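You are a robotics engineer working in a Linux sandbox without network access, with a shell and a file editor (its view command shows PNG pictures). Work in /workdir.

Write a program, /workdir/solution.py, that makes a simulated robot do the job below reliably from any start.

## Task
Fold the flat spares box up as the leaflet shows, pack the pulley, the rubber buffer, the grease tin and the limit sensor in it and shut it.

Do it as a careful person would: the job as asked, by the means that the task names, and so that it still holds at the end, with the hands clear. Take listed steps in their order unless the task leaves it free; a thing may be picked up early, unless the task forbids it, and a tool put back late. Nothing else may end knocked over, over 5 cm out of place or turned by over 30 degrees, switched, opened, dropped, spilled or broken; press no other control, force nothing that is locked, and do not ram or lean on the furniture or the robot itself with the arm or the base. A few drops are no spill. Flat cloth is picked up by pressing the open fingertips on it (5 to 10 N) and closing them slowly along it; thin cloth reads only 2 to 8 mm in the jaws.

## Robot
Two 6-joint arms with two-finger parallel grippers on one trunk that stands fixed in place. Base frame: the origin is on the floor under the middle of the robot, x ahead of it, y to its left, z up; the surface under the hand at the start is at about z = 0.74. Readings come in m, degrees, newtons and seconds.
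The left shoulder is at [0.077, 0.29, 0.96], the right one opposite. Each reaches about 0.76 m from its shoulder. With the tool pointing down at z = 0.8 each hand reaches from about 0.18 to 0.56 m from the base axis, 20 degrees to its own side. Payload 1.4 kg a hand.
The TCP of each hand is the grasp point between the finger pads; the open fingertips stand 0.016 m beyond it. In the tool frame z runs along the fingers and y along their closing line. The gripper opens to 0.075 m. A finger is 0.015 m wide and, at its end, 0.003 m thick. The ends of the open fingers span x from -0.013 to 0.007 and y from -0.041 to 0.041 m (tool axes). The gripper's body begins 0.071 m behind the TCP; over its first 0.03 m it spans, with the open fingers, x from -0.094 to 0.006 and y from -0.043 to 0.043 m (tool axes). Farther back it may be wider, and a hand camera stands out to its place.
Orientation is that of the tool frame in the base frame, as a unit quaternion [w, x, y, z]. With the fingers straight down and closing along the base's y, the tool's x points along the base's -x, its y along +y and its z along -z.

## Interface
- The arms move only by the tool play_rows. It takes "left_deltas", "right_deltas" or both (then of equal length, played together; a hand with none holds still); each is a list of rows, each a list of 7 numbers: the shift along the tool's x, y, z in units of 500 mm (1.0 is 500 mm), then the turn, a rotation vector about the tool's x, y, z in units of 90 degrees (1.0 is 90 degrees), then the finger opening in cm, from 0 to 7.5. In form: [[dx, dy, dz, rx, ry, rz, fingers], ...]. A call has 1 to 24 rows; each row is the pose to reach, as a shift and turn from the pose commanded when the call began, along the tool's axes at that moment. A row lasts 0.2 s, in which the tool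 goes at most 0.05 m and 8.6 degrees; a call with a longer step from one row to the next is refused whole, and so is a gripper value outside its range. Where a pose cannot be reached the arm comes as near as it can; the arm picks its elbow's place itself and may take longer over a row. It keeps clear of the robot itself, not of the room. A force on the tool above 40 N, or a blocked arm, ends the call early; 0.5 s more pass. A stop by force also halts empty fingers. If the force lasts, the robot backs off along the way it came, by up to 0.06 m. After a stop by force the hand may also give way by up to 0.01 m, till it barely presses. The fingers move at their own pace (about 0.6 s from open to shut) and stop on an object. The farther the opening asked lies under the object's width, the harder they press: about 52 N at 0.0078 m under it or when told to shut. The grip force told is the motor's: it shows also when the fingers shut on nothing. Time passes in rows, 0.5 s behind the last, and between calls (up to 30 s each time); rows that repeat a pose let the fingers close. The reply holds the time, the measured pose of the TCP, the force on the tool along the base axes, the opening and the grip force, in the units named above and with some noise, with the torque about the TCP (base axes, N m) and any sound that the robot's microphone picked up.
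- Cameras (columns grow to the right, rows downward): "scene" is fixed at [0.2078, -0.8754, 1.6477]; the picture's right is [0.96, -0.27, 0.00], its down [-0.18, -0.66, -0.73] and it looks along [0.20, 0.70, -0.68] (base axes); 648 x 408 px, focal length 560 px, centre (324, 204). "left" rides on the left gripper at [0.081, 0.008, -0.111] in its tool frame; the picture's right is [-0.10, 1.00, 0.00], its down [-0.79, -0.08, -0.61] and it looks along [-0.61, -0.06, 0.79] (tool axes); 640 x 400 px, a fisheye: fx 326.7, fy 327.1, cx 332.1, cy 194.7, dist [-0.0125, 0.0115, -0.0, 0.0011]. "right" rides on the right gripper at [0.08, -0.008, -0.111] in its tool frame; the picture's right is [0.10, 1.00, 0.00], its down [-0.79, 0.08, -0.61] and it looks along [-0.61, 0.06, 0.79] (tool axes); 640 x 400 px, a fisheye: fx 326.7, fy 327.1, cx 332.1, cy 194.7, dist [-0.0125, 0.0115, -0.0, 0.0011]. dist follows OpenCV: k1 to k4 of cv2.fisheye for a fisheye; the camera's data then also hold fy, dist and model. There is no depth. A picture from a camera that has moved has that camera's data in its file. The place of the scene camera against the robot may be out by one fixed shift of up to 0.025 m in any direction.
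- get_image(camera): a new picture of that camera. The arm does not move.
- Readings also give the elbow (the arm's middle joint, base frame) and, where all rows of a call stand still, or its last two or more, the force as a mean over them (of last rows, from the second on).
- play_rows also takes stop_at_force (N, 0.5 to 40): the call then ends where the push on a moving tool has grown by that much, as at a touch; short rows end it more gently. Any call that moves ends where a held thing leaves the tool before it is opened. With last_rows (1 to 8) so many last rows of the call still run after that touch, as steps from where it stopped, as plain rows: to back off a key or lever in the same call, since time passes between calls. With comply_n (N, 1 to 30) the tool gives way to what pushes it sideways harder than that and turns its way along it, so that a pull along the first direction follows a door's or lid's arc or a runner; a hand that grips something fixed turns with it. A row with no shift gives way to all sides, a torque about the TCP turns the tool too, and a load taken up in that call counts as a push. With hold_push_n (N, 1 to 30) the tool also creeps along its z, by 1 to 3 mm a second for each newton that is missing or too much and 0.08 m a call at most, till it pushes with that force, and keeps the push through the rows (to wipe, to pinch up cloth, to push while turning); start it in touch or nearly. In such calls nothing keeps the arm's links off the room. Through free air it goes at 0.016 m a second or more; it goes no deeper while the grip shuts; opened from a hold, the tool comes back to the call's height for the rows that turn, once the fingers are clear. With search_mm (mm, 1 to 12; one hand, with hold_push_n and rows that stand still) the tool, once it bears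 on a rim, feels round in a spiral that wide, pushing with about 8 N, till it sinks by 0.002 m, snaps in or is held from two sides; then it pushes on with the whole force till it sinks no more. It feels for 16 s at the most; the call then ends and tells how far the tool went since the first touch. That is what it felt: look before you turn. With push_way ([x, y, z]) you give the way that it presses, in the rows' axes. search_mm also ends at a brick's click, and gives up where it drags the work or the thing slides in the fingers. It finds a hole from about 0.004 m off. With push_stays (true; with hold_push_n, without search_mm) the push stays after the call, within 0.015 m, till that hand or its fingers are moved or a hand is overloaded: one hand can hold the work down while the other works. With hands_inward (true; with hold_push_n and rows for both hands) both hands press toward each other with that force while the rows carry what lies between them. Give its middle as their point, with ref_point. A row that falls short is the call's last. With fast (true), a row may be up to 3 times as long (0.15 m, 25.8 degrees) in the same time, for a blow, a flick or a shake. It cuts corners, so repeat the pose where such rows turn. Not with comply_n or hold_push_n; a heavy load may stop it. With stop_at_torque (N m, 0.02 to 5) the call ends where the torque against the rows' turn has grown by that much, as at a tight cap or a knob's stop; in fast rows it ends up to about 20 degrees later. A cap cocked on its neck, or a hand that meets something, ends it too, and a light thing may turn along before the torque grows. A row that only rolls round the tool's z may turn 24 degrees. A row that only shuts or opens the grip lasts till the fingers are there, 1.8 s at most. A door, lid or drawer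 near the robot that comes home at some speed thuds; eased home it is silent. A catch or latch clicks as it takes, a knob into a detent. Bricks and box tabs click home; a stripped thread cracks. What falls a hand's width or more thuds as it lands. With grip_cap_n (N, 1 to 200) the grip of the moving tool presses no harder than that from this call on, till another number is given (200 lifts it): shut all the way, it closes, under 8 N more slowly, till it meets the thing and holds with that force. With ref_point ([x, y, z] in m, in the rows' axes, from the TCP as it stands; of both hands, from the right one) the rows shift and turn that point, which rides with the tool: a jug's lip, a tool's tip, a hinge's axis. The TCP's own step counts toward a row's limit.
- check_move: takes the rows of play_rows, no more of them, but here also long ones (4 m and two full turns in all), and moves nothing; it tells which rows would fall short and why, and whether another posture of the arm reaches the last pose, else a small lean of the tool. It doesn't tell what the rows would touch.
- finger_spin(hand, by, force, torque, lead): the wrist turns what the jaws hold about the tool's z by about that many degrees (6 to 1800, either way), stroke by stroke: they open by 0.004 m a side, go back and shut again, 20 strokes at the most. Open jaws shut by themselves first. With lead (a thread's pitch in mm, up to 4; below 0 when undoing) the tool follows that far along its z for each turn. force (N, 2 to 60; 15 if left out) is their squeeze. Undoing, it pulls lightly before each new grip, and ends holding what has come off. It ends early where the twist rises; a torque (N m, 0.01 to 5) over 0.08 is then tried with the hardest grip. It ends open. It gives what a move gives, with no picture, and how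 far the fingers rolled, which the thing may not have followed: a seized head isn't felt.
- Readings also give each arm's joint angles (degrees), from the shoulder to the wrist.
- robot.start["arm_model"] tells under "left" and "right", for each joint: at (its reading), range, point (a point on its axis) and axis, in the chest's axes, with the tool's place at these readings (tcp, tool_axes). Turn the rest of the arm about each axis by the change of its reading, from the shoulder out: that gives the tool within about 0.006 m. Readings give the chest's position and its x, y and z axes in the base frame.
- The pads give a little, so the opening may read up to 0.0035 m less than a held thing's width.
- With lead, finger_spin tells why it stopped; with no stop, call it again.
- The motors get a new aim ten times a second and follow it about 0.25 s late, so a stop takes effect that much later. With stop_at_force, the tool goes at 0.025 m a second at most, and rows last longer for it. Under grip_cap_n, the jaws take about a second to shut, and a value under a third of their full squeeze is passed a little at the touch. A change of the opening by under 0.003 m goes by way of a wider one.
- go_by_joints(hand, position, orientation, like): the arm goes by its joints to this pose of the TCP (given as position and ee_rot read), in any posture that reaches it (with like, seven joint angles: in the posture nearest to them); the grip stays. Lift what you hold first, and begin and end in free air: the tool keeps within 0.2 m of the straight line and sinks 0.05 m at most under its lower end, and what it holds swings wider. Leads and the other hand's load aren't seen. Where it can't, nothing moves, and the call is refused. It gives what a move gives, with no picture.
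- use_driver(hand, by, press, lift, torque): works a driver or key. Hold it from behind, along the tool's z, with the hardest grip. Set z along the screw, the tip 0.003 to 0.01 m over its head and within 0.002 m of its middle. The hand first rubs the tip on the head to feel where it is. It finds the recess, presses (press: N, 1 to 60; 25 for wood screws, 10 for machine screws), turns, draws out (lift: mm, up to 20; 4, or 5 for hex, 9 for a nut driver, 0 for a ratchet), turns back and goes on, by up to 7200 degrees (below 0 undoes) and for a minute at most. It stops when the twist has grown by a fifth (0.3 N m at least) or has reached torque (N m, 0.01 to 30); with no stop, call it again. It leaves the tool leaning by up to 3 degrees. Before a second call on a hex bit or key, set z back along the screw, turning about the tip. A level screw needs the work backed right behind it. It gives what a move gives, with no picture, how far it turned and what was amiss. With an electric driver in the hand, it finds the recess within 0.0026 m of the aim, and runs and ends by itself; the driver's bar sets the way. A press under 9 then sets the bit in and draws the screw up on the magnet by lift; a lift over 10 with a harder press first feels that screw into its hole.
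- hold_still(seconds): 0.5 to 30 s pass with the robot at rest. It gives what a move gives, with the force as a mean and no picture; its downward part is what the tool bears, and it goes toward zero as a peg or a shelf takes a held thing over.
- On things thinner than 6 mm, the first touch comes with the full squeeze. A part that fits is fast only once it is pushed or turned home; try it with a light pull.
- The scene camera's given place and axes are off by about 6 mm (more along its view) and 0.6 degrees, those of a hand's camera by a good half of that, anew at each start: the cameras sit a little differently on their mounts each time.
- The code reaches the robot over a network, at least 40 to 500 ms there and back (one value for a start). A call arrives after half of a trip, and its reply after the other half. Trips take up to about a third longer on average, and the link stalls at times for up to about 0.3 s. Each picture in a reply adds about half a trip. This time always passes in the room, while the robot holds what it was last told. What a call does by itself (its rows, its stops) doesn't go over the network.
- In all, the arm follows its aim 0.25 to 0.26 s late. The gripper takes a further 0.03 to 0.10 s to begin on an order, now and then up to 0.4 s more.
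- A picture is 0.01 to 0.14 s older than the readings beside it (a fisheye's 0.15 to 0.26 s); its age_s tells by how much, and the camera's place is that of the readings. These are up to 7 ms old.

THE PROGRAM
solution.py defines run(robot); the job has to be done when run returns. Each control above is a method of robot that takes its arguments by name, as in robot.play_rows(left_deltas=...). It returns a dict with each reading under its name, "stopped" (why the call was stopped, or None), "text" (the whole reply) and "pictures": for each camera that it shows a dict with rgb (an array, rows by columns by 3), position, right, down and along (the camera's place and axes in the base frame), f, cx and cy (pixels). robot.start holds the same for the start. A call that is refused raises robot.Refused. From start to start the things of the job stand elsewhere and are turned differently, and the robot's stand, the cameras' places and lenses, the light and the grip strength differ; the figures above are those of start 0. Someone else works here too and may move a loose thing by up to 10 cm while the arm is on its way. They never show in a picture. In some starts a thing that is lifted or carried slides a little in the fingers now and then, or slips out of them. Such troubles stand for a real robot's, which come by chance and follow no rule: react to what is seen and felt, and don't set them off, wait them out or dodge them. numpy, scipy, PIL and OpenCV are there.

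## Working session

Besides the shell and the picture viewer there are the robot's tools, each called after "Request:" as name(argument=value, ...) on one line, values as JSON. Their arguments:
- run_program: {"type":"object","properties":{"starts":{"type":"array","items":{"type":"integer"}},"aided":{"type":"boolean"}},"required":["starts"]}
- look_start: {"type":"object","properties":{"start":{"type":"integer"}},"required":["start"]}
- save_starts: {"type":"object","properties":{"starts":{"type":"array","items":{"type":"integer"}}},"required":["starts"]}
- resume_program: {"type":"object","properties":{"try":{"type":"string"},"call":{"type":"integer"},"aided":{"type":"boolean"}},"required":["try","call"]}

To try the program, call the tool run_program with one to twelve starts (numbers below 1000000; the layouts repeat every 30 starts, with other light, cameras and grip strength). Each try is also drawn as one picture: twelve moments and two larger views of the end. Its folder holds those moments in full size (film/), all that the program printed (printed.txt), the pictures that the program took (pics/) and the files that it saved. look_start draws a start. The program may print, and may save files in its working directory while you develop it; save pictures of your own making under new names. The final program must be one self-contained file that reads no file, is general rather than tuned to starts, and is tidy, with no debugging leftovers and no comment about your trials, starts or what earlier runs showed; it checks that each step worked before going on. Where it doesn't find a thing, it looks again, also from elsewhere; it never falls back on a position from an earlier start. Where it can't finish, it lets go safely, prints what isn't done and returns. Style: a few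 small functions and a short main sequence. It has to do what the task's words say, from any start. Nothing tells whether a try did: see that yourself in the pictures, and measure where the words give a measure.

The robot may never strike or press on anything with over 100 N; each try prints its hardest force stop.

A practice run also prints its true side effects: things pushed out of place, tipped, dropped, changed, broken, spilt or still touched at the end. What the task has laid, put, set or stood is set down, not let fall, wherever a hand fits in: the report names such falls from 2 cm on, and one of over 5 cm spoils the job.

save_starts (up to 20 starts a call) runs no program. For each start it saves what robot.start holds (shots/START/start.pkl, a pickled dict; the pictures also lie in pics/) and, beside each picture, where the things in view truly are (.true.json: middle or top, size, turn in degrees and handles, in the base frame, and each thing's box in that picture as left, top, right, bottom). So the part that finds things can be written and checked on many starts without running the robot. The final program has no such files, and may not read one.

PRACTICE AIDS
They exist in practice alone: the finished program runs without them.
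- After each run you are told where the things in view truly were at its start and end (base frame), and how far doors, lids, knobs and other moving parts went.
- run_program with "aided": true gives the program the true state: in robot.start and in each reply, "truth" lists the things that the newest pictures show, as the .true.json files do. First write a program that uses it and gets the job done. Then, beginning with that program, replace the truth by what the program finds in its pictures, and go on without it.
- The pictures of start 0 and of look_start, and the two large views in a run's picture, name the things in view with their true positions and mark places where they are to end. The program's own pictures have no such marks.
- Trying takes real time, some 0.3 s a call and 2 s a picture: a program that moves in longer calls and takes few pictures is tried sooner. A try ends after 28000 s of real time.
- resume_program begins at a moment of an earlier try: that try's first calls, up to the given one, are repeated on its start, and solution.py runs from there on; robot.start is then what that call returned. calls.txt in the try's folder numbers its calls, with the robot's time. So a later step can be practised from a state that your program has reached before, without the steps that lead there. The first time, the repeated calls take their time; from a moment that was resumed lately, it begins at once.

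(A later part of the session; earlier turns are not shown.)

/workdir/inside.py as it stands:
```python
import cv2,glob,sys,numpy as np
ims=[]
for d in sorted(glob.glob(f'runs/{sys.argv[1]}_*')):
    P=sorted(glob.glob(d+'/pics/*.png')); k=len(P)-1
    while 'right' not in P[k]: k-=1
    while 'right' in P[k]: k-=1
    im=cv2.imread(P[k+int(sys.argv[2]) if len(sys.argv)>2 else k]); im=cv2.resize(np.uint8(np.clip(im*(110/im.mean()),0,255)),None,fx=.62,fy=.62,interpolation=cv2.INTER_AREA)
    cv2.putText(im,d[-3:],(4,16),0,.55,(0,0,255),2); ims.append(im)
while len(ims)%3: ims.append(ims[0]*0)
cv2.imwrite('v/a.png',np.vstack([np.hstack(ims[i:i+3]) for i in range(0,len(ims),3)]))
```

Request:
run_program(starts=[156,157,158,159,160,161,162,163,164,165,166,167])

```text
start 156: the program ran to its end; ended at 565 s after 322 calls; force stops 0; side effects: none; picture: runs/105_start156/film.png
truly, at the start (base frame, m): flat spares box middle [0.37, 0.004, 0.741], turned 153.0 degrees; pulley middle [0.521, -0.093, 0.749], turned 123.0 degrees; flat spares box inside top [0.37, 0.003, 0.743], turned 153.0 degrees; rubber buffer middle [0.598, 0.277, 0.749], turned 1.0 degrees; grease tin middle [0.638, -0.035, 0.749], turned 61.0 degrees; limit sensor middle [0.584, 0.101, 0.748], turned 61.0 degrees; flat spares box back wall middle [0.325, -0.085, 0.741], turned to -0.0 degrees (shut 90.0, open 0.0); flat spares box lid middle [0.282, -0.17, 0.741], turned to -0.0 degrees (shut 90.0, open 0.0); flat spares box left lid wing middle [0.357, -0.211, 0.741], turned to 0.0 degrees (shut 90.0, open 0.0); flat spares box left back ear middle [0.41, -0.128, 0.741], turned to 0.0 degrees (shut 90.0, open 0.0); flat spares box right lid wing middle [0.205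, -0.135, 0.741], turned to 0.0 degrees (shut 90.0, open 0.0); flat spares box right back ear middle [0.241, -0.042, 0.741], turned to 0.0 degrees (shut 90.0, open 0.0); flat spares box lid flap middle [0.242, -0.251, 0.741], turned to 0.0 degrees (shut 90.0, open 0.0); flat spares box left side middle [0.455, -0.039, 0.741], turned to -0.0 degrees (shut 90.0, open 0.0); flat spares box right side middle [0.285, 0.047, 0.741], turned to -0.0 degrees (shut 90.0, open 0.0); flat spares box right front ear middle [0.331, 0.138, 0.741], turned to -0.0 degrees (shut 90.0, open 0.0)
truly, at the end (base frame, m): flat spares box middle [0.347, 0.015, 0.741], turned -178.0 degrees; flat spares box inside top [0.347, 0.014, 0.743], turned -178.0 degrees; flat spares box wall top middle [0.344, 0.089, 0.789], turned to 87.3 degrees (shut 90.0, open 0.0); flat spares box front wall middle [0.344, 0.092, 0.765], turned to 89.4 degrees (shut 90.0, open 0.0); flat spares box inner wall middle [0.344, 0.085, 0.766], turned to 91.8 degrees (shut 90.0, open 0.0); orange bridge bar middle [0.35, 0.38, 0.744], turned 0.0 degrees; white guide roller middle [0.425, 0.34, 0.746], turned -90.0 degrees; flat spares box back wall middle [0.35, -0.062, 0.765], turned to 87.9 degrees (shut 90.0, open 0.0); flat spares box right back ear middle [0.304, -0.059, 0.765], turned to 90.1 degrees (shut 90.0, open 0.0); brass spacer middle [0.425, 0.415, 0.746], turned -90.0 degrees; white guide roller middle [0.5, 0.34, 0.746], turned -90.0 degrees; flat spares box lid middle [0.347, 0.009, 0.787], turned to 93.6 degrees (shut 90.0, open 0.0); flat spares box right side middle [0.275, 0.013, 0.765], turned to 89.4 degrees (shut 90.0, open 0.0); flat spares box right lid wing middle [0.28, 0.009, 0.769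], turned to 91.2 degrees (shut 90.0, open 0.0); flat spares box left side middle [0.418, 0.018, 0.765], turned to 89.4 degrees (shut 90.0, open 0.0); brass spacer middle [0.5, 0.415, 0.746], turned -90.0 degrees
truly, parts that move: flat spares box back wall turns from 90 (shut) to 0 (open) degrees: -0 at the start, -1.6 to 90.6 on the way, 87.9 at the end; flat spares box lid turns from 90 (shut) to 0 (open) degrees: -0 at the start, -0.4 to 93.6 on the way, 93.6 at the end; flat spares box left lid wing turns from 90 (shut) to 0 (open) degrees: 0 at the start, 0 to 172 on the way, 91.5 at the end; flat spares box left back ear turns from 90 (shut) to 0 (open) degrees: 0 at the start, -16.2 to 172 on the way, 89.4 at the end; flat spares box right lid wing turns from 90 (shut) to 0 (open) degrees: 0 at the start, 0 to 172 on the way, 91.2 at the end; flat spares box right back ear turns from 90 (shut) to 0 (open) degrees: 0 at the start, -20.6 to 172 on the way, 90.1 at the end; flat spares box lid flap turns from 90 (shut) to 0 (open) degrees: 0 at the start, 0 to 125.2 on the way, 86.2 at the end; flat spares box left side turns from 90 (shut) to 0 (open) degrees: -0 at the start, -0 to 142.3 on the way, 89.4 at the end

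start 157: the program ran to its end; ended at 583 s after 325 calls; force stops 0; side effects: none; picture: runs/105_start157/film.png
truly, at the start (base frame, m): flat spares box middle [0.352, 0.1, 0.741], turned 174.0 degrees; pulley middle [0.607, 0.163, 0.749], turned -166.0 degrees; flat spares box inside top [0.352, 0.099, 0.743], turned 174.0 degrees; rubber buffer middle [0.526, 0.173, 0.749], turned -25.0 degrees; grease tin middle [0.549, -0.06, 0.749], turned 99.0 degrees; limit sensor middle [0.546, -0.153, 0.748], turned -179.0 degrees; flat spares box front wall middle [0.362, 0.2, 0.741], turned to -0.0 degrees (shut 90.0, open 0.0); flat spares box wall top middle [0.365, 0.227, 0.741], turned to -0.0 degrees (shut 90.0, open 0.0); flat spares box inner wall middle [0.367, 0.253, 0.741], turned to 0.0 degrees (shut 90.0, open 0.0); flat spares box left front ear middle [0.457, 0.193, 0.741], turned to -0.0 degrees (shut 90.0, open 0.0); flat spares box right front ear middle [0.268, 0.212, 0.741], turned to -0.0 degrees (shut 90.0, open 0.0); flat spares box left side middle [0.446, 0.091, 0.741], turned to -0.0 degrees (shut 90.0, open 0.0); flat spares box right side middle [0.257, 0.11, 0.741], turned to -0.0 degrees (shut 90.0, open 0.0); white guide roller middle [0.375, 0.39, 0.746], turned -90.0 degrees; white guide roller middle [0.45, 0.39, 0.746], turned -90.0 degrees; flat spares box back wall middle [0.342, 0.0, 0.741], turned to -0.0 degrees (shut 90.0, open 0.0)
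truly, at the end (base frame, m): flat spares box middle [0.329, 0.008, 0.741], turned -179.0 degrees; flat spares box inside top [0.329, 0.006, 0.743], turned -179.0 degrees; flat spares box wall top middle [0.328, 0.081, 0.789], turned to 86.7 degrees (shut 90.0, open 0.0); flat spares box front wall middle [0.328, 0.084, 0.765], turned to 89.4 degrees (shut 90.0, open 0.0); flat spares box right front ear middle [0.285, 0.081, 0.765], turned to 89.6 degrees (shut 90.0, open 0.0); flat spares box inner wall middle [0.328, 0.077, 0.766], turned to 92.4 degrees (shut 90.0, open 0.0); flat spares box back wall middle [0.33, -0.07, 0.765], turned to 88.0 degrees (shut 90.0, open 0.0); flat spares box right back ear middle [0.284, -0.066, 0.765], turned to 90.3 degrees (shut 90.0, open 0.0); white guide roller middle [0.375, 0.39, 0.746], turned -90.0 degrees; orange bridge bar middle [0.3, 0.43, 0.744], turned 0.0 degrees; white guide roller middle [0.45, 0.39, 0.746], turned -90.0 degrees; flat spares box lid middle [0.329, 0.001, 0.787], turned to 93.6 degrees (shut 90.0, open 0.0); flat spares box right side middle [0.257, 0.007, 0.765], turned to 89.4 degrees (shut 90.0, open 0.0); flat spares box right lid wing middle [0.262, 0.003, 0.769], turned to 90.9 degrees (shut 90.0, open 0.0); brass spacer middle [0.375, 0.465, 0.746], turned -90.0 degrees; flat spares box left side middle [0.4, 0.008, 0.765], turned to 89.4 degrees (shut 90.0, open 0.0)
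truly, parts that move: flat spares box front wall turns from 90 (shut) to 0 (open) degrees: -0 at the start, -0.3 to 92.4 on the way, 89.4 at the end; flat spares box wall top turns from 90 (shut) to 0 (open) degrees: -0 at the start, -1.4 to 88.7 on the way, 86.7 at the end; flat spares box inner wall turns from 90 (shut) to 0 (open) degrees: 0 at the start, 0 to 123.8 on the way, 92.4 at the end; flat spares box left front ear turns from 90 (shut) to 0 (open) degrees: -0 at the start, -16.1 to 143 on the way, 89.6 at the end; flat spares box right front ear turns from 90 (shut) to 0 (open) degrees: -0 at the start, -20.6 to 136.2 on the way, 89.6 at the end; flat spares box left side turns from 90 (shut) to 0 (open) degrees: -0 at the start, -0 to 142.2 on the way, 89.4 at the end; flat spares box right side turns from 90 (shut) to 0 (open) degrees: -0 at the start, -0 to 144.3 on the way, 89.4 at the end; flat spares box back wall turns from 90 (shut) to 0 (open) degrees: -0 at the start, -1.8 to 90.6 on the way, 88 at the end

start 158: the program ran to its end; ended at 858 s after 422 calls; force stops 0; side effects: none; picture: runs/105_start158/film.png
truly, at the start (base frame, m): flat spares box middle [0.369, 0.119, 0.741], turned 140.0 degrees; pulley middle [0.569, 0.212, 0.749], turned -46.0 degrees; flat spares box inside top [0.368, 0.118, 0.743], turned 140.0 degrees; rubber buffer middle [0.572, -0.008, 0.749], turned 84.0 degrees; grease tin middle [0.505, -0.124, 0.749], turned 83.0 degrees; limit sensor middle [0.529, 0.055, 0.748], turned 156.0 degrees; flat spares box left lid wing middle [0.307, -0.088, 0.741], turned to 0.0 degrees (shut 90.0, open 0.0); flat spares box front wall middle [0.433, 0.196, 0.741], turned to -0.0 degrees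 (shut 90.0, open 0.0); flat spares box right front ear middle [0.361, 0.259, 0.741], turned to -0.0 degrees (shut 90.0, open 0.0); flat spares box wall top middle [0.45, 0.217, 0.741], turned to -0.0 degrees (shut 90.0, open 0.0); flat spares box right side middle [0.295, 0.18, 0.741], turned to -0.0 degrees (shut 90.0, open 0.0); flat spares box inner wall middle [0.467, 0.237, 0.741], turned to -0.0 degrees (shut 90.0, open 0.0); flat spares box lid middle [0.244, -0.031, 0.741], turned to -0.0 degrees (shut 90.0, open 0.0); flat spares box left back ear middle [0.378, -0.018, 0.741], turned to 0.0 degrees (shut 90.0, open 0.0); flat spares box lid flap middle [0.186, -0.101, 0.741], turned to 0.0 degrees (shut 90.0, open 0.0); flat spares box left front ear middle [0.507, 0.137, 0.741], turned to -0.0 degrees (shut 90.0, open 0.0)
truly, at the end (base frame, m): flat spares box middle [0.346, 0.005, 0.741], turned 179.0 degrees; flat spares box inside top [0.346, 0.003, 0.743], turned 179.0 degrees; flat spares box wall top middle [0.348, 0.078, 0.789], turned to 86.7 degrees (shut 90.0, open 0.0); flat spares box front wall middle [0.348, 0.081, 0.765], turned to 89.4 degrees (shut 90.0, open 0.0); flat spares box right front ear middle [0.305, 0.079, 0.765], turned to 89.6 degrees (shut 90.0, open 0.0); flat spares box inner wall middle [0.348, 0.074, 0.766], turned to 92.4 degrees (shut 90.0, open 0.0); flat spares box lid flap middle [0.348, 0.07, 0.767], turned to 86.4 degrees (shut 90.0, open 0.0); flat spares box back wall middle [0.345, -0.073, 0.765], turned to 87.7 degrees (shut 90.0, open 0.0); flat spares box right back ear middle [0.299, -0.068, 0.765], turned to 89.9 degrees (shut 90.0, open 0.0); white guide roller middle [0.425, 0.39, 0.746], turned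 -90.0 degrees; orange bridge bar middle [0.35, 0.43, 0.744], turned 0.0 degrees; flat spares box lid middle [0.346, -0.002, 0.787], turned to 93.4 degrees (shut 90.0, open 0.0); white guide roller middle [0.5, 0.39, 0.746], turned -90.0 degrees; flat spares box right lid wing middle [0.28, 0.002, 0.769], turned to 92.0 degrees (shut 90.0, open 0.0); flat spares box right side middle [0.274, 0.006, 0.765], turned to 89.4 degrees (shut 90.0, open 0.0); flat spares box left side middle [0.418, 0.003, 0.765], turned to 89.4 degrees (shut 90.0, open 0.0)
truly, parts that move: flat spares box left lid wing turns from 90 (shut) to 0 (open) degrees: 0 at the start, 0 to 172 on the way, 92 at the end; flat spares box front wall turns from 90 (shut) to 0 (open) degrees: -0 at the start, -0.4 to 91 on the way, 89.4 at the end; flat spares box right front ear turns from 90 (shut) to 0 (open) degrees: -0 at the start, -17.1 to 136 on the way, 89.6 at the end; flat spares box wall top turns from 90 (shut) to 0 (open) degrees: -0 at the start, -0.6 to 88.7 on the way, 86.7 at the end; flat spares box right side turns from 90 (shut) to 0 (open) degrees: -0 at the start, -0 to 142.7 on the way, 89.4 at the end; flat spares box inner wall turns from 90 (shut) to 0 (open) degrees: -0 at the start, -0.2 to 122.8 on the way, 92.4 at the end; flat spares box lid turns from 90 (shut) to 0 (open) degrees: -0 at the start, -0.6 to 93.4 on the way, 93.4 at the end; flat spares box left back ear turns from 90 (shut) to 0 (open) degrees: 0 at the start, -11.8 to 172 on the way, 89.8 at the end

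start 159: the program ran to its end; ended at 595 s after 349 calls; force stops 0; side effects: none; picture: runs/105_start159/film.png
truly, at the start (base frame, m): flat spares box middle [0.259, 0.106, 0.741], turned -170.0 degrees; pulley middle [0.426, 0.335, 0.749], turned 165.0 degrees; flat spares box inside top [0.26, 0.104, 0.743], turned -170.0 degrees; rubber buffer middle [0.508, -0.16, 0.749], turned -43.0 degrees; grease tin middle [0.454, 0.018, 0.749], turned 119.0 degrees; limit sensor middle [0.504, 0.186, 0.748], turned 63.0 degrees; white guide roller middle [0.4, 0.39, 0.746], turned -90.0 degrees; white guide roller middle [0.325, 0.39, 0.746], turned -90.0 degrees; flat spares box left front ear middle [0.336, 0.222, 0.741], turned to -0.0 degrees (shut 90.0, open 0.0); steel thumb nut middle [0.47, 0.4, 0.747], turned 90.0 degrees; flat spares box lid middle [0.292, -0.087, 0.741], turned to 0.0 degrees (shut 90.0, open 0.0); brass spacer middle [0.4, 0.465, 0.746], turned -90.0 degrees; flat spares box right lid wing middle [0.209, -0.104, 0.741], turned to 0.0 degrees (shut 90.0, open 0.0); brass spacer middle [0.325, 0.465, 0.746], turned -90.0 degrees; flat spares box back wall middle [0.276, 0.007, 0.741], turned to -0.0 degrees (shut 90.0, open 0.0); flat spares box inner wall middle [0.234, 0.257, 0.741], turned to 0.0 degrees (shut 90.0, open 0.0)
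truly, at the end (base frame, m): flat spares box middle [0.349, 0.014, 0.741], turned 180.0 degrees; flat spares box inside top [0.349, 0.012, 0.743], turned 180.0 degrees; flat spares box wall top middle [0.35, 0.088, 0.789], turned to 87.0 degrees (shut 90.0, open 0.0); flat spares box front wall middle [0.35, 0.091, 0.765], turned to 89.4 degrees (shut 90.0, open 0.0); flat spares box right front ear middle [0.307, 0.088, 0.765], turned to 89.6 degrees (shut 90.0, open 0.0); flat spares box inner wall middle [0.35, 0.084, 0.766], turned to 92.1 degrees (shut 90.0, open 0.0); white guide roller middle [0.325, 0.39, 0.746], turned -90.0 degrees; flat spares box back wall middle [0.349, -0.063, 0.765], turned to 88.1 degrees (shut 90.0, open 0.0); flat spares box right back ear middle [0.304, -0.059, 0.765], turned to 90.4 degrees (shut 90.0, open 0.0); white guide roller middle [0.4, 0.39, 0.746], turned -90.0 degrees; flat spares box lid middle [0.349, 0.007, 0.787], turned to 93.2 degrees (shut 90.0, open 0.0); orange bridge bar middle [0.25, 0.43, 0.744], turned 0.0 degrees; steel thumb nut middle [0.47, 0.4, 0.747], turned 90.0 degrees; flat spares box right lid wing middle [0.283, 0.01, 0.769], turned to 91.3 degrees (shut 90.0, open 0.0); flat spares box right side middle [0.278, 0.014, 0.765], turned to 89.4 degrees (shut 90.0, open 0.0); brass spacer middle [0.325, 0.465, 0.746], turned -90.0 degrees
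truly, parts that move: flat spares box left front ear turns from 90 (shut) to 0 (open) degrees: -0 at the start, -13 to 141.1 on the way, 89.6 at the end; flat spares box lid turns from 90 (shut) to 0 (open) degrees: 0 at the start, -0.4 to 93.2 on the way, 93.2 at the end; flat spares box right lid wing turns from 90 (shut) to 0 (open) degrees: 0 at the start, 0 to 172 on the way, 91.3 at the end; flat spares box back wall turns from 90 (shut) to 0 (open) degrees: -0 at the start, -2.1 to 90.5 on the way, 88.1 at the end; flat spares box inner wall turns from 90 (shut) to 0 (open) degrees: 0 at the start, 0 to 122.6 on the way, 92.1 at the end; flat spares box front wall turns from 90 (shut) to 0 (open) degrees: -0 at the start, -0.4 to 91.6 on the way, 89.4 at the end; flat spares box lid flap turns from 90 (shut) to 0 (open) degrees: 0 at the start, 0 to 116.3 on the way, 86.6 at the end; flat spares box wall top turns from 90 (shut) to 0 (open) degrees: -0 at the start, -0.6 to 88.2 on the way, 87 at the end

start 160: the program ran to its end; ended at 550 s after 309 calls; force stops 0; side effects: none; picture: runs/105_start160/film.png
truly, at the start (base frame, m): flat spares box middle [0.342, 0.135, 0.741], turned -168.0 degrees; pulley middle [0.595, 0.299, 0.749], turned -13.0 degrees; flat spares box inside top [0.342, 0.133, 0.743], turned -168.0 degrees; rubber buffer middle [0.538, 0.063, 0.749], turned 164.0 degrees; grease tin middle [0.586, -0.035, 0.749], turned -167.0 degrees; limit sensor middle [0.593, -0.138, 0.748], turned -88.0 degrees; flat spares box front wall middle [0.32, 0.233, 0.741], turned to -0.0 degrees (shut 90.0, open 0.0); flat spares box wall top middle [0.314, 0.259, 0.741], turned to -0.0 degrees (shut 90.0, open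 0.0); flat spares box inner wall middle [0.309, 0.285, 0.741], turned to 0.0 degrees (shut 90.0, open 0.0); flat spares box left front ear middle [0.413, 0.255, 0.741], turned to -0.0 degrees (shut 90.0, open 0.0); flat spares box right front ear middle [0.227, 0.214, 0.741], turned to -0.0 degrees (shut 90.0, open 0.0); flat spares box left side middle [0.435, 0.155, 0.741], turned to -0.0 degrees (shut 90.0, open 0.0); flat spares box right side middle [0.249, 0.114, 0.741], turned to -0.0 degrees (shut 90.0, open 0.0); white guide roller middle [0.375, 0.39, 0.746], turned -90.0 degrees; flat spares box back wall middle [0.363, 0.037, 0.741], turned to -0.0 degrees (shut 90.0, open 0.0); orange t-shirt middle [0.46, -0.608, 0.766], its own corners (two of the hem, then the upper outer ends) [[0.405, -0.631, 0.746], [0.43, -0.584, 0.742], [0.469, -0.642, 0.741], [0.458, -0.462, 0.747]], the middle of its top edge [0.499, -0.57, 0.742], 20% lying open
truly, at the end (base frame, m): flat spares box middle [0.333, 0.005, 0.741], turned -179.0 degrees; flat spares box inside top [0.333, 0.004, 0.743], turned -179.0 degrees; flat spares box wall top middle [0.331, 0.079, 0.789], turned to 88.5 degrees (shut 90.0, open 0.0); flat spares box front wall middle [0.331, 0.082, 0.765], turned to 89.4 degrees (shut 90.0, open 0.0); flat spares box right front ear middle [0.289, 0.078, 0.765], turned to 89.6 degrees (shut 90.0, open 0.0); flat spares box inner wall middle [0.332, 0.075, 0.765], turned to 90.6 degrees (shut 90.0, open 0.0); flat spares box back wall middle [0.334, -0.072, 0.765], turned to 87.8 degrees (shut 90.0, open 0.0); flat spares box right back ear middle [0.288, -0.069, 0.765], turned to 89.7 degrees (shut 90.0, open 0.0); white guide roller middle [0.375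, 0.39, 0.746], turned -90.0 degrees; orange bridge bar middle [0.3, 0.43, 0.744], turned 0.0 degrees; white guide roller middle [0.45, 0.39, 0.746], turned -90.0 degrees; flat spares box lid middle [0.333, -0.001, 0.787], turned to 93.8 degrees (shut 90.0, open 0.0); flat spares box right side middle [0.261, 0.004, 0.765], turned to 89.4 degrees (shut 90.0, open 0.0); flat spares box right lid wing middle [0.266, 0.0, 0.769], turned to 91.1 degrees (shut 90.0, open 0.0); flat spares box left side middle [0.404, 0.006, 0.765], turned to 89.4 degrees (shut 90.0, open 0.0); brass spacer middle [0.375, 0.465, 0.746], turned -90.0 degrees
truly, parts that move: flat spares box front wall turns from 90 (shut) to 0 (open) degrees: -0 at the start, -0.3 to 91.8 on the way, 89.4 at the end; flat spares box wall top turns from 90 (shut) to 0 (open) degrees: -0 at the start, -0.4 to 89.4 on the way, 88.5 at the end; flat spares box inner wall turns from 90 (shut) to 0 (open) degrees: 0 at the start, -0.3 to 107.1 on the way, 90.6 at the end; flat spares box left front ear turns from 90 (shut) to 0 (open) degrees: -0 at the start, -15.7 to 137.9 on the way, 89.6 at the end; flat spares box right front ear turns from 90 (shut) to 0 (open) degrees: -0 at the start, -20.4 to 135.5 on the way, 89.6 at the end; flat spares box left side turns from 90 (shut) to 0 (open) degrees: -0 at the start, -0 to 142.1 on the way, 89.4 at the end; flat spares box right side turns from 90 (shut) to 0 (open) degrees: -0 at the start, -0 to 144.3 on the way, 89.4 at the end; flat spares box back wall turns from 90 (shut) to 0 (open) degrees: -0 at the start, -2.1 to 90.6 on the way, 87.8 at the end

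start 161: the program ran to its end; ended at 650 s after 363 calls; force stops 0; side effects: none; picture: runs/105_start161/film.png
truly, at the start (base frame, m): flat spares box middle [0.448, 0.126, 0.741], turned 150.0 degrees; pulley middle [0.554, -0.018, 0.749], turned -127.0 degrees; flat spares box inside top [0.447, 0.125, 0.743], turned 150.0 degrees; rubber buffer middle [0.618, 0.087, 0.749], turned 171.0 degrees; grease tin middle [0.626, -0.04, 0.749], turned 148.0 degrees; limit sensor middle [0.59, -0.14, 0.748], turned 158.0 degrees; flat spares box lid flap middle [0.306, -0.121, 0.741], turned to 0.0 degrees (shut 90.0, open 0.0); flat spares box right side middle [0.365, 0.174, 0.741], turned to -0.0 degrees (shut 90.0, open 0.0); flat spares box lid middle [0.351, -0.043, 0.741], turned to 0.0 degrees (shut 90.0, open 0.0); flat spares box right front ear middle [0.416, 0.263, 0.741], turned to -0.0 degrees (shut 90.0, open 0.0); flat spares box right back ear middle [0.316, 0.087, 0.741], turned to 0.0 degrees (shut 90.0, open 0.0); flat spares box left lid wing middle [0.423, -0.088, 0.741], turned to 0.0 degrees (shut 90.0, open 0.0); flat spares box right lid wing middle [0.276, -0.003, 0.741], turned to 0.0 degrees (shut 90.0, open 0.0); flat spares box front wall middle [0.498, 0.213, 0.741], turned to -0.0 degrees (shut 90.0, open 0.0); white guide roller middle [0.425, 0.34, 0.746], turned -90.0 degrees; flat spares box back wall middle [0.398, 0.039, 0.741], turned to -0.0 degrees (shut 90.0, open 0.0)
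truly, at the end (base frame, m): flat spares box middle [0.333, 0.011, 0.741], turned -179.0 degrees; flat spares box inside top [0.333, 0.009, 0.743], turned -179.0 degrees; flat spares box wall top middle [0.331, 0.084, 0.789], turned to 86.3 degrees (shut 90.0, open 0.0); flat spares box front wall middle [0.331, 0.087, 0.765], turned to 89.4 degrees (shut 90.0, open 0.0); orange bridge bar middle [0.35, 0.38, 0.744], turned 0.0 degrees; flat spares box right front ear middle [0.289, 0.083, 0.765], turned to 89.6 degrees (shut 90.0, open 0.0); flat spares box inner wall middle [0.331, 0.08, 0.766], turned to 92.8 degrees (shut 90.0, open 0.0); flat spares box back wall middle [0.335, -0.067, 0.765], turned to 87.6 degrees (shut 90.0, open 0.0); white guide roller middle [0.425, 0.34, 0.746], turned -90.0 degrees; flat spares box lid flap middle [0.332, 0.076, 0.767], turned to 86.2 degrees (shut 90.0, open 0.0); flat spares box right back ear middle [0.29, -0.064, 0.765], turned to 89.8 degrees (shut 90.0, open 0.0); brass spacer middle [0.425, 0.415, 0.746], turned -90.0 degrees; flat spares box lid middle [0.333, 0.004, 0.787], turned to 93.5 degrees (shut 90.0, open 0.0); white guide roller middle [0.5, 0.34, 0.746], turned -90.0 degrees; flat spares box right lid wing middle [0.267, 0.005, 0.769], turned to 91.1 degrees (shut 90.0, open 0.0); flat spares box right side middle [0.261, 0.009, 0.765], turned to 89.4 degrees (shut 90.0, open 0.0)
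truly, parts that move: flat spares box lid flap turns from 90 (shut) to 0 (open) degrees: 0 at the start, 0 to 114.4 on the way, 86.2 at the end; flat spares box right side turns from 90 (shut) to 0 (open) degrees: -0 at the start, -0 to 143.5 on the way, 89.4 at the end; flat spares box lid turns from 90 (shut) to 0 (open) degrees: 0 at the start, -0.6 to 93.5 on the way, 93.5 at the end; flat spares box right front ear turns from 90 (shut) to 0 (open) degrees: -0 at the start, -18.6 to 134.6 on the way, 89.6 at the end; flat spares box right back ear turns from 90 (shut) to 0 (open) degrees: 0 at the start, -18.6 to 172 on the way, 89.8 at the end; flat spares box left lid wing turns from 90 (shut) to 0 (open) degrees: 0 at the start, 0 to 172 on the way, 91.4 at the end; flat spares box right lid wing turns from 90 (shut) to 0 (open) degrees: 0 at the start, 0 to 172 on the way, 91.1 at the end; flat spares box front wall turns from 90 (shut) to 0 (open) degrees: -0 at the start, -0.5 to 91.2 on the way, 89.4 at the end

start 162: the program ran to its end; ended at 669 s after 374 calls; force stops 0; side effects: none; picture: runs/105_start162/film.png
truly, at the start (base frame, m): flat spares box middle [0.399, -0.098, 0.741], turned 169.0 degrees; pulley middle [0.556, 0.061, 0.749], turned -19.0 degrees; flat spares box inside top [0.399, -0.099, 0.743], turned 169.0 degrees; rubber buffer middle [0.586, -0.071, 0.749], turned 3.0 degrees; grease tin middle [0.558, -0.332, 0.749], turned -116.0 degrees; limit sensor middle [0.6, -0.149, 0.748], turned 170.0 degrees; flat spares box back wall middle [0.38, -0.196, 0.741], turned to -0.0 degrees (shut 90.0, open 0.0); flat spares box right back ear middle [0.287, -0.177, 0.741], turned to 0.0 degrees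 (shut 90.0, open 0.0); flat spares box right lid wing middle [0.278, -0.276, 0.741], turned to 0.0 degrees (shut 90.0, open 0.0); flat spares box lid middle [0.361, -0.289, 0.741], turned to 0.0 degrees (shut 90.0, open 0.0); flat spares box right side middle [0.306, -0.079, 0.741], turned to -0.0 degrees (shut 90.0, open 0.0); flat spares box left back ear middle [0.473, -0.214, 0.741], turned to 0.0 degrees (shut 90.0, open 0.0); flat spares box left lid wing middle [0.444, -0.309, 0.741], turned to 0.0 degrees (shut 90.0, open 0.0); flat spares box lid flap middle [0.344, -0.378, 0.741], turned to 0.0 degrees (shut 90.0, open 0.0); flat spares box right front ear middle [0.326, 0.021, 0.741], turned to -0.0 degrees (shut 90.0, open 0.0); flat spares box left side middle [0.493, -0.116, 0.741], turned to -0.0 degrees (shut 90.0, open 0.0)
truly, at the end (base frame, m): flat spares box middle [0.34, -0.01, 0.741], turned 178.0 degrees; flat spares box inside top [0.34, -0.012, 0.743], turned 178.0 degrees; orange bridge bar middle [0.35, 0.28, 0.744], turned 0.0 degrees; white guide roller middle [0.425, 0.24, 0.746], turned -90.0 degrees; flat spares box wall top middle [0.343, 0.064, 0.789], turned to 85.7 degrees (shut 90.0, open 0.0); brass spacer middle [0.425, 0.315, 0.746], turned -90.0 degrees; flat spares box front wall middle [0.343, 0.067, 0.765], turned to 89.4 degrees (shut 90.0, open 0.0); flat spares box inner wall middle [0.342, 0.06, 0.766], turned to 93.4 degrees (shut 90.0, open 0.0); flat spares box lid flap middle [0.342, 0.055, 0.768], turned to 86.5 degrees (shut 90.0, open 0.0); flat spares box back wall middle [0.337, -0.088, 0.765], turned to 87.4 degrees (shut 90.0, open 0.0); flat spares box right back ear middle [0.292, -0.082, 0.765],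 turned to 89.6 degrees (shut 90.0, open 0.0); white guide roller middle [0.5, 0.24, 0.746], turned -90.0 degrees; brass spacer middle [0.5, 0.315, 0.746], turned -90.0 degrees; flat spares box lid middle [0.34, -0.017, 0.788], turned to 93.1 degrees (shut 90.0, open 0.0); flat spares box right lid wing middle [0.273, -0.012, 0.77], turned to 91.3 degrees (shut 90.0, open 0.0); flat spares box right side middle [0.268, -0.007, 0.765], turned to 89.3 degrees (shut 90.0, open 0.0)
truly, parts that move: flat spares box back wall turns from 90 (shut) to 0 (open) degrees: -0 at the start, -0.2 to 90.6 on the way, 87.4 at the end; flat spares box right back ear turns from 90 (shut) to 0 (open) degrees: 0 at the start, -16.3 to 172 on the way, 89.6 at the end; flat spares box right lid wing turns from 90 (shut) to 0 (open) degrees: 0 at the start, 0 to 172 on the way, 91.3 at the end; flat spares box lid turns from 90 (shut) to 0 (open) degrees: 0 at the start, -0.4 to 93.1 on the way, 93.1 at the end; flat spares box right side turns from 90 (shut) to 0 (open) degrees: -0 at the start, -0 to 142.4 on the way, 89.3 at the end; flat spares box left back ear turns from 90 (shut) to 0 (open) degrees: 0 at the start, -11.5 to 172 on the way, 89.7 at the end; flat spares box left lid wing turns from 90 (shut) to 0 (open) degrees: 0 at the start, 0 to 172 on the way, 91.5 at the end; flat spares box lid flap turns from 90 (shut) to 0 (open) degrees: 0 at the start, 0 to 121.6 on the way, 86.5 at the end

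start 163: the program ran to its end; ended at 621 s after 338 calls; force stops 0; side effects: none; picture: runs/105_start163/film.png
truly, at the start (base frame, m): flat spares box middle [0.405, -0.009, 0.741], turned -148.0 degrees; pulley middle [0.627, -0.061, 0.749], turned -104.0 degrees; flat spares box inside top [0.406, -0.011, 0.743], turned -148.0 degrees; rubber buffer middle [0.576, 0.189, 0.749], turned 107.0 degrees; grease tin middle [0.548, 0.075, 0.749], turned 103.0 degrees; limit sensor middle [0.654, -0.269, 0.748], turned -115.0 degrees; flat spares box right side middle [0.325, -0.06, 0.741], turned to -0.0 degrees (shut 90.0, open 0.0); flat spares box right back ear middle [0.379, -0.144, 0.741], turned to 0.0 degrees (shut 90.0, open 0.0); flat spares box back wall middle [0.459, -0.094, 0.741], turned to -0.0 degrees (shut 90.0, open 0.0); flat spares box right front ear middle [0.27, 0.026, 0.741], turned to -0.0 degrees (shut 90.0, open 0.0); flat spares box right lid wing middle [0.44, -0.222, 0.741], turned to 0.0 degrees (shut 90.0, open 0.0); flat spares box front wall middle [0.352, 0.075, 0.741], turned to -0.0 degrees (shut 90.0, open 0.0); orange bridge bar middle [0.35, 0.33, 0.744], turned 0.0 degrees; flat spares box lid middle [0.51, -0.174, 0.741], turned to 0.0 degrees (shut 90.0, open 0.0); flat spares box wall top middle [0.337, 0.098, 0.741], turned to -0.0 degrees (shut 90.0, open 0.0); brass spacer middle [0.425, 0.365, 0.746], turned -90.0 degrees
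truly, at the end (base frame, m): flat spares box middle [0.332, 0.017, 0.741], turned -177.0 degrees; flat spares box inside top [0.332, 0.015, 0.743], turned -177.0 degrees; orange bridge bar middle [0.35, 0.33, 0.744], turned 0.0 degrees; flat spares box wall top middle [0.328, 0.091, 0.789], turned to 86.7 degrees (shut 90.0, open 0.0); white guide roller middle [0.425, 0.29, 0.746], turned -90.0 degrees; flat spares box front wall middle [0.328, 0.094, 0.765], turned to 89.4 degrees (shut 90.0, open 0.0); flat spares box inner wall middle [0.329, 0.087, 0.766], turned to 92.4 degrees (shut 90.0, open 0.0); flat spares box right front ear middle [0.286, 0.089, 0.765], turned to 89.6 degrees (shut 90.0, open 0.0); flat spares box back wall middle [0.335, -0.06, 0.765], turned to 87.6 degrees (shut 90.0, open 0.0); flat spares box right back ear middle [0.29, -0.058, 0.765], turned to 89.7 degrees (shut 90.0, open 0.0); brass spacer middle [0.425, 0.365, 0.746], turned -90.0 degrees; white guide roller middle [0.5, 0.29, 0.746], turned -90.0 degrees; flat spares box lid middle [0.332, 0.01, 0.787], turned to 93.9 degrees (shut 90.0, open 0.0); brass spacer middle [0.5, 0.365, 0.746], turned -90.0 degrees; flat spares box right side middle [0.26, 0.014, 0.765], turned to 89.4 degrees (shut 90.0, open 0.0); flat spares box right lid wing middle [0.266, 0.01, 0.769], turned to 91.5 degrees (shut 90.0, open 0.0)
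truly, parts that move: flat spares box right side turns from 90 (shut) to 0 (open) degrees: -0 at the start, -0 to 143.7 on the way, 89.4 at the end; flat spares box right back ear turns from 90 (shut) to 0 (open) degrees: 0 at the start, -18.9 to 172 on the way, 89.7 at the end; flat spares box back wall turns from 90 (shut) to 0 (open) degrees: -0 at the start, -2.1 to 90.5 on the way, 87.6 at the end; flat spares box right front ear turns from 90 (shut) to 0 (open) degrees: -0 at the start, -18.9 to 136.5 on the way, 89.6 at the end; flat spares box right lid wing turns from 90 (shut) to 0 (open) degrees: 0 at the start, 0 to 172 on the way, 91.5 at the end; flat spares box front wall turns from 90 (shut) to 0 (open) degrees: -0 at the start, -0.2 to 90.6 on the way, 89.4 at the end; flat spares box lid turns from 90 (shut) to 0 (open) degrees: 0 at the start, -0.5 to 93.9 on the way, 93.9 at the end; flat spares box wall top turns from 90 (shut) to 0 (open) degrees: -0 at the start, -1 to 88.6 on the way, 86.7 at the end

start 164: the program ran to its end; ended at 674 s after 359 calls; force stops 0; side effects: none; picture: runs/105_start164/film.png
truly, at the start (base frame, m): flat spares box middle [0.324, 0.012, 0.741], turned 142.0 degrees; pulley middle [0.484, -0.076, 0.749], turned -71.0 degrees; flat spares box inside top [0.323, 0.011, 0.743], turned 142.0 degrees; rubber buffer middle [0.389, -0.163, 0.749], turned -14.0 degrees; grease tin middle [0.532, 0.133, 0.749], turned -33.0 degrees; limit sensor middle [0.526, -0.015, 0.748], turned -56.0 degrees; flat spares box left back ear middle [0.336, -0.125, 0.741], turned to 0.0 degrees (shut 90.0, open 0.0); flat spares box left lid wing middle [0.267, -0.196, 0.741], turned to 0.0 degrees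 (shut 90.0, open 0.0); flat spares box left side middle [0.398, -0.047, 0.741], turned to -0.0 degrees (shut 90.0, open 0.0); flat spares box right front ear middle [0.313, 0.152, 0.741], turned to -0.0 degrees (shut 90.0, open 0.0); flat spares box back wall middle [0.261, -0.066, 0.741], turned to -0.0 degrees (shut 90.0, open 0.0); flat spares box right side middle [0.249, 0.071, 0.741], turned to -0.0 degrees (shut 90.0, open 0.0); flat spares box lid middle [0.203, -0.141, 0.741], turned to -0.0 degrees (shut 90.0, open 0.0); flat spares box front wall middle [0.386, 0.091, 0.741], turned to -0.0 degrees (shut 90.0, open 0.0); flat spares box wall top middle [0.402, 0.112, 0.741], turned to -0.0 degrees (shut 90.0, open 0.0); flat spares box inner wall middle [0.419, 0.133, 0.741], turned to 0.0 degrees (shut 90.0, open 0.0)
truly, at the end (base frame, m): flat spares box middle [0.333, 0.004, 0.741], turned -180.0 degrees; flat spares box inside top [0.333, 0.003, 0.743], turned -180.0 degrees; white guide roller middle [0.325, 0.29, 0.746], turned -90.0 degrees; white guide roller middle [0.4, 0.29, 0.746], turned -90.0 degrees; flat spares box wall top middle [0.332, 0.078, 0.789], turned to 86.6 degrees (shut 90.0, open 0.0); orange bridge bar middle [0.25, 0.33, 0.744], turned 0.0 degrees; brass spacer middle [0.325, 0.365, 0.746], turned -90.0 degrees; flat spares box front wall middle [0.332, 0.081, 0.765], turned to 89.4 degrees (shut 90.0, open 0.0); flat spares box right front ear middle [0.29, 0.078, 0.765], turned to 89.6 degrees (shut 90.0, open 0.0); flat spares box inner wall middle [0.332, 0.074, 0.766], turned to 92.5 degrees (shut 90.0, open 0.0); flat spares box lid flap middle [0.332, 0.07, 0.767], turned to 86.0 degrees (shut 90.0, open 0.0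); brass spacer middle [0.4, 0.365, 0.746], turned -90.0 degrees; flat spares box back wall middle [0.333, -0.073, 0.765], turned to 87.4 degrees (shut 90.0, open 0.0); steel thumb nut middle [0.47, 0.3, 0.747], turned 90.0 degrees; steel thumb nut middle [0.47, 0.36, 0.747], turned 90.0 degrees; flat spares box lid middle [0.333, -0.003, 0.787], turned to 93.6 degrees (shut 90.0, open 0.0)
truly, parts that move: flat spares box left back ear turns from 90 (shut) to 0 (open) degrees: 0 at the start, -9.9 to 172 on the way, 89.6 at the end; flat spares box left lid wing turns from 90 (shut) to 0 (open) degrees: 0 at the start, -0.3 to 172 on the way, 91.6 at the end; flat spares box left side turns from 90 (shut) to 0 (open) degrees: -0 at the start, -0 to 139.4 on the way, 89.1 at the end; flat spares box right front ear turns from 90 (shut) to 0 (open) degrees: -0 at the start, -19.4 to 136.5 on the way, 89.6 at the end; flat spares box back wall turns from 90 (shut) to 0 (open) degrees: -0 at the start, -1.9 to 90.6 on the way, 87.4 at the end; flat spares box right side turns from 90 (shut) to 0 (open) degrees: -0 at the start, -0 to 143.9 on the way, 89.4 at the end; flat spares box lid turns from 90 (shut) to 0 (open) degrees: -0 at the start, -0.3 to 93.6 on the way, 93.6 at the end; flat spares box front wall turns from 90 (shut) to 0 (open) degrees: -0 at the start, -0.3 to 94.6 on the way, 89.4 at the end

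start 165: the program ran to its end; ended at 618 s after 366 calls; force stops 1, the hardest at 45 N; side effects: none; picture: runs/105_start165/film.png
truly, at the start (base frame, m): flat spares box middle [0.312, 0.139, 0.741], turned -143.0 degrees; pulley middle [0.542, 0.191, 0.749], turned -101.0 degrees; flat spares box inside top [0.313, 0.138, 0.743], turned -143.0 degrees; rubber buffer middle [0.464, 0.259, 0.749], turned -128.0 degrees; grease tin middle [0.563, 0.017, 0.749], turned -48.0 degrees; limit sensor middle [0.567, 0.109, 0.748], turned 25.0 degrees; flat spares box right back ear middle [0.297, 0.003, 0.741], turned to 0.0 degrees (shut 90.0, open 0.0); flat spares box right lid wing middle [0.365, -0.07, 0.741], turned to 0.0 degrees (shut 90.0, open 0.0); flat spares box right side middle [0.236, 0.082, 0.741], turned to -0.0 degrees (shut 90.0, open 0.0); flat spares box back wall middle [0.373, 0.06, 0.741], turned to -0.0 degrees (shut 90.0, open 0.0); flat spares box left front ear middle [0.325, 0.278, 0.741], turned to -0.0 degrees (shut 90.0, open 0.0); flat spares box front wall middle [0.251, 0.219, 0.741], turned to -0.0 degrees (shut 90.0, open 0.0); flat spares box left side middle [0.387, 0.197, 0.741], turned to -0.0 degrees (shut 90.0, open 0.0); flat spares box wall top middle [0.234, 0.24, 0.741], turned to -0.0 degrees (shut 90.0, open 0.0); flat spares box lid middle [0.43, -0.016, 0.741], turned to 0.0 degrees (shut 90.0, open 0.0); flat spares box inner wall middle [0.218, 0.261, 0.741], turned to 0.0 degrees (shut 90.0, open 0.0)
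truly, at the end (base frame, m): flat spares box middle [0.34, 0.015, 0.741], turned -177.0 degrees; flat spares box inside top [0.34, 0.013, 0.743], turned -177.0 degrees; flat spares box wall top middle [0.336, 0.088, 0.789], turned to 86.4 degrees (shut 90.0, open 0.0); flat spares box front wall middle [0.336, 0.092, 0.765], turned to 89.4 degrees (shut 90.0, open 0.0); flat spares box inner wall middle [0.336, 0.084, 0.766], turned to 92.7 degrees (shut 90.0, open 0.0); flat spares box back wall middle [0.344, -0.063, 0.765], turned to 87.4 degrees (shut 90.0, open 0.0); flat spares box right front ear middle [0.294, 0.086, 0.765], turned to 89.6 degrees (shut 90.0, open 0.0); white guide roller middle [0.375, 0.39, 0.746], turned -90.0 degrees; flat spares box right back ear middle [0.298, -0.061, 0.765], turned to 89.5 degrees (shut 90.0, open 0.0); orange bridge bar middle [0.3, 0.43, 0.744], turned 0.0 degrees; white guide roller middle [0.45, 0.39, 0.746], turned -90.0 degrees; flat spares box lid middle [0.34, 0.008, 0.787], turned to 94.1 degrees (shut 90.0, open 0.0); brass spacer middle [0.375, 0.465, 0.746], turned -90.0 degrees; flat spares box right lid wing middle [0.273, 0.007, 0.769], turned to 90.6 degrees (shut 90.0, open 0.0); flat spares box right side middle [0.268, 0.011, 0.765], turned to 89.4 degrees (shut 90.0, open 0.0); flat spares box left side middle [0.411, 0.018, 0.765], turned to 90.2 degrees (shut 90.0, open 0.0)
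truly, parts that move: flat spares box right back ear turns from 90 (shut) to 0 (open) degrees: 0 at the start, -16 to 172 on the way, 89.5 at the end; flat spares box right lid wing turns from 90 (shut) to 0 (open) degrees: 0 at the start, 0 to 172 on the way, 90.6 at the end; flat spares box right side turns from 90 (shut) to 0 (open) degrees: -0 at the start, -0 to 142.2 on the way, 89.4 at the end; flat spares box back wall turns from 90 (shut) to 0 (open) degrees: -0 at the start, -2.1 to 90.5 on the way, 87.4 at the end; flat spares box left front ear turns from 90 (shut) to 0 (open) degrees: -0 at the start, -11.3 to 143.7 on the way, 89.6 at the end; flat spares box front wall turns from 90 (shut) to 0 (open) degrees: -0 at the start, -0.3 to 92.1 on the way, 89.4 at the end; flat spares box left side turns from 90 (shut) to 0 (open) degrees: -0 at the start, -0 to 140.1 on the way, 90.2 at the end; flat spares box wall top turns from 90 (shut) to 0 (open) degrees: -0 at the start, -0.4 to 88.5 on the way, 86.4 at the end

start 166: the program ran to its end; ended at 597 s after 362 calls; force stops 0; side effects: none; picture: runs/105_start166/film.png
truly, at the start (base frame, m): flat spares box middle [0.284, 0.043, 0.741], turned -178.0 degrees; pulley middle [0.522, 0.184, 0.749], turned 48.0 degrees; flat spares box inside top [0.284, 0.041, 0.743], turned -178.0 degrees; rubber buffer middle [0.505, 0.118, 0.749], turned -133.0 degrees; grease tin middle [0.495, 0.049, 0.749], turned 56.0 degrees; limit sensor middle [0.496, -0.026, 0.748], turned 2.0 degrees; flat spares box back wall middle [0.287, -0.057, 0.741], turned to -0.0 degrees (shut 90.0, open 0.0); flat spares box right back ear middle [0.192, -0.059, 0.741], turned to 0.0 degrees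 (shut 90.0, open 0.0); flat spares box lid middle [0.29, -0.152, 0.741], turned to 0.0 degrees (shut 90.0, open 0.0); flat spares box wall top middle [0.281, 0.17, 0.741], turned to -0.0 degrees (shut 90.0, open 0.0); flat spares box front wall middle [0.282, 0.143, 0.741], turned to -0.0 degrees (shut 90.0, open 0.0); flat spares box left back ear middle [0.382, -0.054, 0.741], turned to 0.0 degrees (shut 90.0, open 0.0); flat spares box inner wall middle [0.28, 0.197, 0.741], turned to 0.0 degrees (shut 90.0, open 0.0); flat spares box right lid wing middle [0.205, -0.158, 0.741], turned to 0.0 degrees (shut 90.0, open 0.0); flat spares box right side middle [0.189, 0.04, 0.741], turned to -0.0 degrees (shut 90.0, open 0.0); flat spares box left front ear middle [0.377, 0.148, 0.741], turned to -0.0 degrees (shut 90.0, open 0.0)
truly, at the end (base frame, m): flat spares box middle [0.339, 0.014, 0.741], turned -179.0 degrees; flat spares box inside top [0.339, 0.013, 0.743], turned -179.0 degrees; flat spares box wall top middle [0.337, 0.088, 0.789], turned to 87.1 degrees (shut 90.0, open 0.0); white guide roller middle [0.325, 0.34, 0.746], turned -90.0 degrees; white guide roller middle [0.4, 0.34, 0.746], turned -90.0 degrees; flat spares box front wall middle [0.337, 0.091, 0.765], turned to 89.4 degrees (shut 90.0, open 0.0); flat spares box right front ear middle [0.295, 0.087, 0.765], turned to 89.6 degrees (shut 90.0, open 0.0); flat spares box inner wall middle [0.338, 0.084, 0.766], turned to 92.0 degrees (shut 90.0, open 0.0); flat spares box lid flap middle [0.338, 0.079, 0.767], turned to 85.9 degrees (shut 90.0, open 0.0); flat spares box back wall middle [0.341, -0.063, 0.765], turned to 87.4 degrees (shut 90.0, open 0.0); orange bridge bar middle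 [0.25, 0.38, 0.744], turned 0.0 degrees; brass spacer middle [0.325, 0.415, 0.746], turned -90.0 degrees; steel thumb nut middle [0.47, 0.35, 0.747], turned 90.0 degrees; brass spacer middle [0.4, 0.415, 0.746], turned -90.0 degrees; flat spares box lid middle [0.34, 0.007, 0.787], turned to 93.7 degrees (shut 90.0, open 0.0); steel thumb nut middle [0.47, 0.41, 0.747], turned 90.0 degrees
truly, parts that move: flat spares box back wall turns from 90 (shut) to 0 (open) degrees: -0 at the start, -1.9 to 90.5 on the way, 87.4 at the end; flat spares box right back ear turns from 90 (shut) to 0 (open) degrees: 0 at the start, -27 to 172 on the way, 89.4 at the end; flat spares box lid turns from 90 (shut) to 0 (open) degrees: 0 at the start, -0.5 to 93.7 on the way, 93.7 at the end; flat spares box wall top turns from 90 (shut) to 0 (open) degrees: -0 at the start, -0.7 to 88.7 on the way, 87.1 at the end; flat spares box front wall turns from 90 (shut) to 0 (open) degrees: -0 at the start, -0.4 to 90.7 on the way, 89.4 at the end; flat spares box left back ear turns from 90 (shut) to 0 (open) degrees: 0 at the start, -17.2 to 172 on the way, 89.4 at the end; flat spares box inner wall turns from 90 (shut) to 0 (open) degrees: 0 at the start, -0.2 to 119.9 on the way, 92 at the end; flat spares box right lid wing turns from 90 (shut) to 0 (open) degrees: 0 at the start, 0 to 172 on the way, 90.7 at the end

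start 167: the program ran to its end; ended at 587 s after 358 calls; force stops 0; side effects: none; picture: runs/105_start167/film.png
truly, at the start (base frame, m): flat spares box middle [0.336, 0.01, 0.741], turned 165.0 degrees; pulley middle [0.525, 0.163, 0.749], turned 140.0 degrees; flat spares box inside top [0.336, 0.008, 0.743], turned 165.0 degrees; rubber buffer middle [0.537, 0.037, 0.749], turned 161.0 degrees; grease tin middle [0.576, -0.073, 0.749], turned -169.0 degrees; limit sensor middle [0.563, -0.137, 0.748], turned 100.0 degrees; flat spares box left lid wing middle [0.365, -0.204, 0.741], turned to 0.0 degrees (shut 90.0, open 0.0); flat spares box left back ear middle [0.401, -0.111, 0.741], turned to 0.0 degrees (shut 90.0, open 0.0); flat spares box lid middle [0.284, -0.178, 0.741], turned to 0.0 degrees (shut 90.0, open 0.0); flat spares box back wall middle [0.31, -0.087, 0.741], turned to -0.0 degrees (shut 90.0, open 0.0); flat spares box lid flap middle [0.26, -0.265, 0.741], turned to 0.0 degrees (shut 90.0, open 0.0); flat spares box right lid wing middle [0.202, -0.158, 0.741], turned to 0.0 degrees (shut 90.0, open 0.0); flat spares box left side middle [0.428, -0.015, 0.741], turned to -0.0 degrees (shut 90.0, open 0.0); flat spares box right back ear middle [0.218, -0.061, 0.741], turned to 0.0 degrees (shut 90.0, open 0.0); orange bridge bar middle [0.3, 0.33, 0.744], turned 0.0 degrees; flat spares box right side middle [0.245, 0.035, 0.741], turned to -0.0 degrees (shut 90.0, open 0.0)
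truly, at the end (base frame, m): flat spares box middle [0.335, 0.02, 0.741], turned -177.0 degrees; flat spares box inside top [0.336, 0.018, 0.743], turned -177.0 degrees; white guide roller middle [0.375, 0.29, 0.746], turned -90.0 degrees; orange bridge bar middle [0.3, 0.33, 0.744], turned 0.0 degrees; flat spares box wall top middle [0.331, 0.093, 0.789], turned to 86.8 degrees (shut 90.0, open 0.0); flat spares box front wall middle [0.331, 0.097, 0.765], turned to 89.4 degrees (shut 90.0, open 0.0); brass spacer middle [0.375, 0.365, 0.746], turned -90.0 degrees; flat spares box right front ear middle [0.289, 0.091, 0.765], turned to 89.6 degrees (shut 90.0, open 0.0); flat spares box inner wall middle [0.331, 0.09, 0.766], turned to 92.4 degrees (shut 90.0, open 0.0); white guide roller middle [0.45, 0.29, 0.746], turned -90.0 degrees; flat spares box back wall middle [0.34, -0.058, 0.765], turned to 87.5 degrees (shut 90.0, open 0.0); brass spacer middle [0.45, 0.365, 0.746], turned -90.0 degrees; flat spares box lid middle [0.336, 0.013, 0.786], turned to 94.5 degrees (shut 90.0, open 0.0); steel thumb nut middle [0.52, 0.3, 0.747], turned 90.0 degrees; flat spares box right side middle [0.264, 0.016, 0.765], turned to 89.5 degrees (shut 90.0, open 0.0); flat spares box right lid wing middle [0.269, 0.011, 0.768], turned to 90.4 degrees (shut 90.0, open 0.0)
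truly, parts that move: flat spares box left lid wing turns from 90 (shut) to 0 (open) degrees: 0 at the start, 0 to 172 on the way, 90.8 at the end; flat spares box left back ear turns from 90 (shut) to 0 (open) degrees: 0 at the start, -16.3 to 172 on the way, 89.4 at the end; flat spares box lid turns from 90 (shut) to 0 (open) degrees: 0 at the start, -0.6 to 94.5 on the way, 94.5 at the end; flat spares box back wall turns from 90 (shut) to 0 (open) degrees: -0 at the start, -0.2 to 90.5 on the way, 87.5 at the end; flat spares box lid flap turns from 90 (shut) to 0 (open) degrees: 0 at the start, 0 to 98.2 on the way, 85.2 at the end; flat spares box right lid wing turns from 90 (shut) to 0 (open) degrees: 0 at the start, 0 to 172 on the way, 90.4 at the end; flat spares box left side turns from 90 (shut) to 0 (open) degrees: -0 at the start, -0 to 142.3 on the way, 89.5 at the end; flat spares box right back ear turns from 90 (shut) to 0 (open) degrees: 0 at the start, -24.7 to 172 on the way, 89.4 at the end
```

```bash
cd /workdir && for d in runs/105_*; do echo -n "$d: "; cat $d/printed.txt | head -3; echo; done; python3 inside.py 105; cmp solution.py runs/105_start167/solution.py && echo same
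```

```text
runs/105_start156: 
runs/105_start157: 
runs/105_start158: 
runs/105_start159: 
runs/105_start160: 
runs/105_start161: 
runs/105_start162: 
runs/105_start163: 
runs/105_start164: 
runs/105_start165: 
runs/105_start166: 
runs/105_start167: 
same
```

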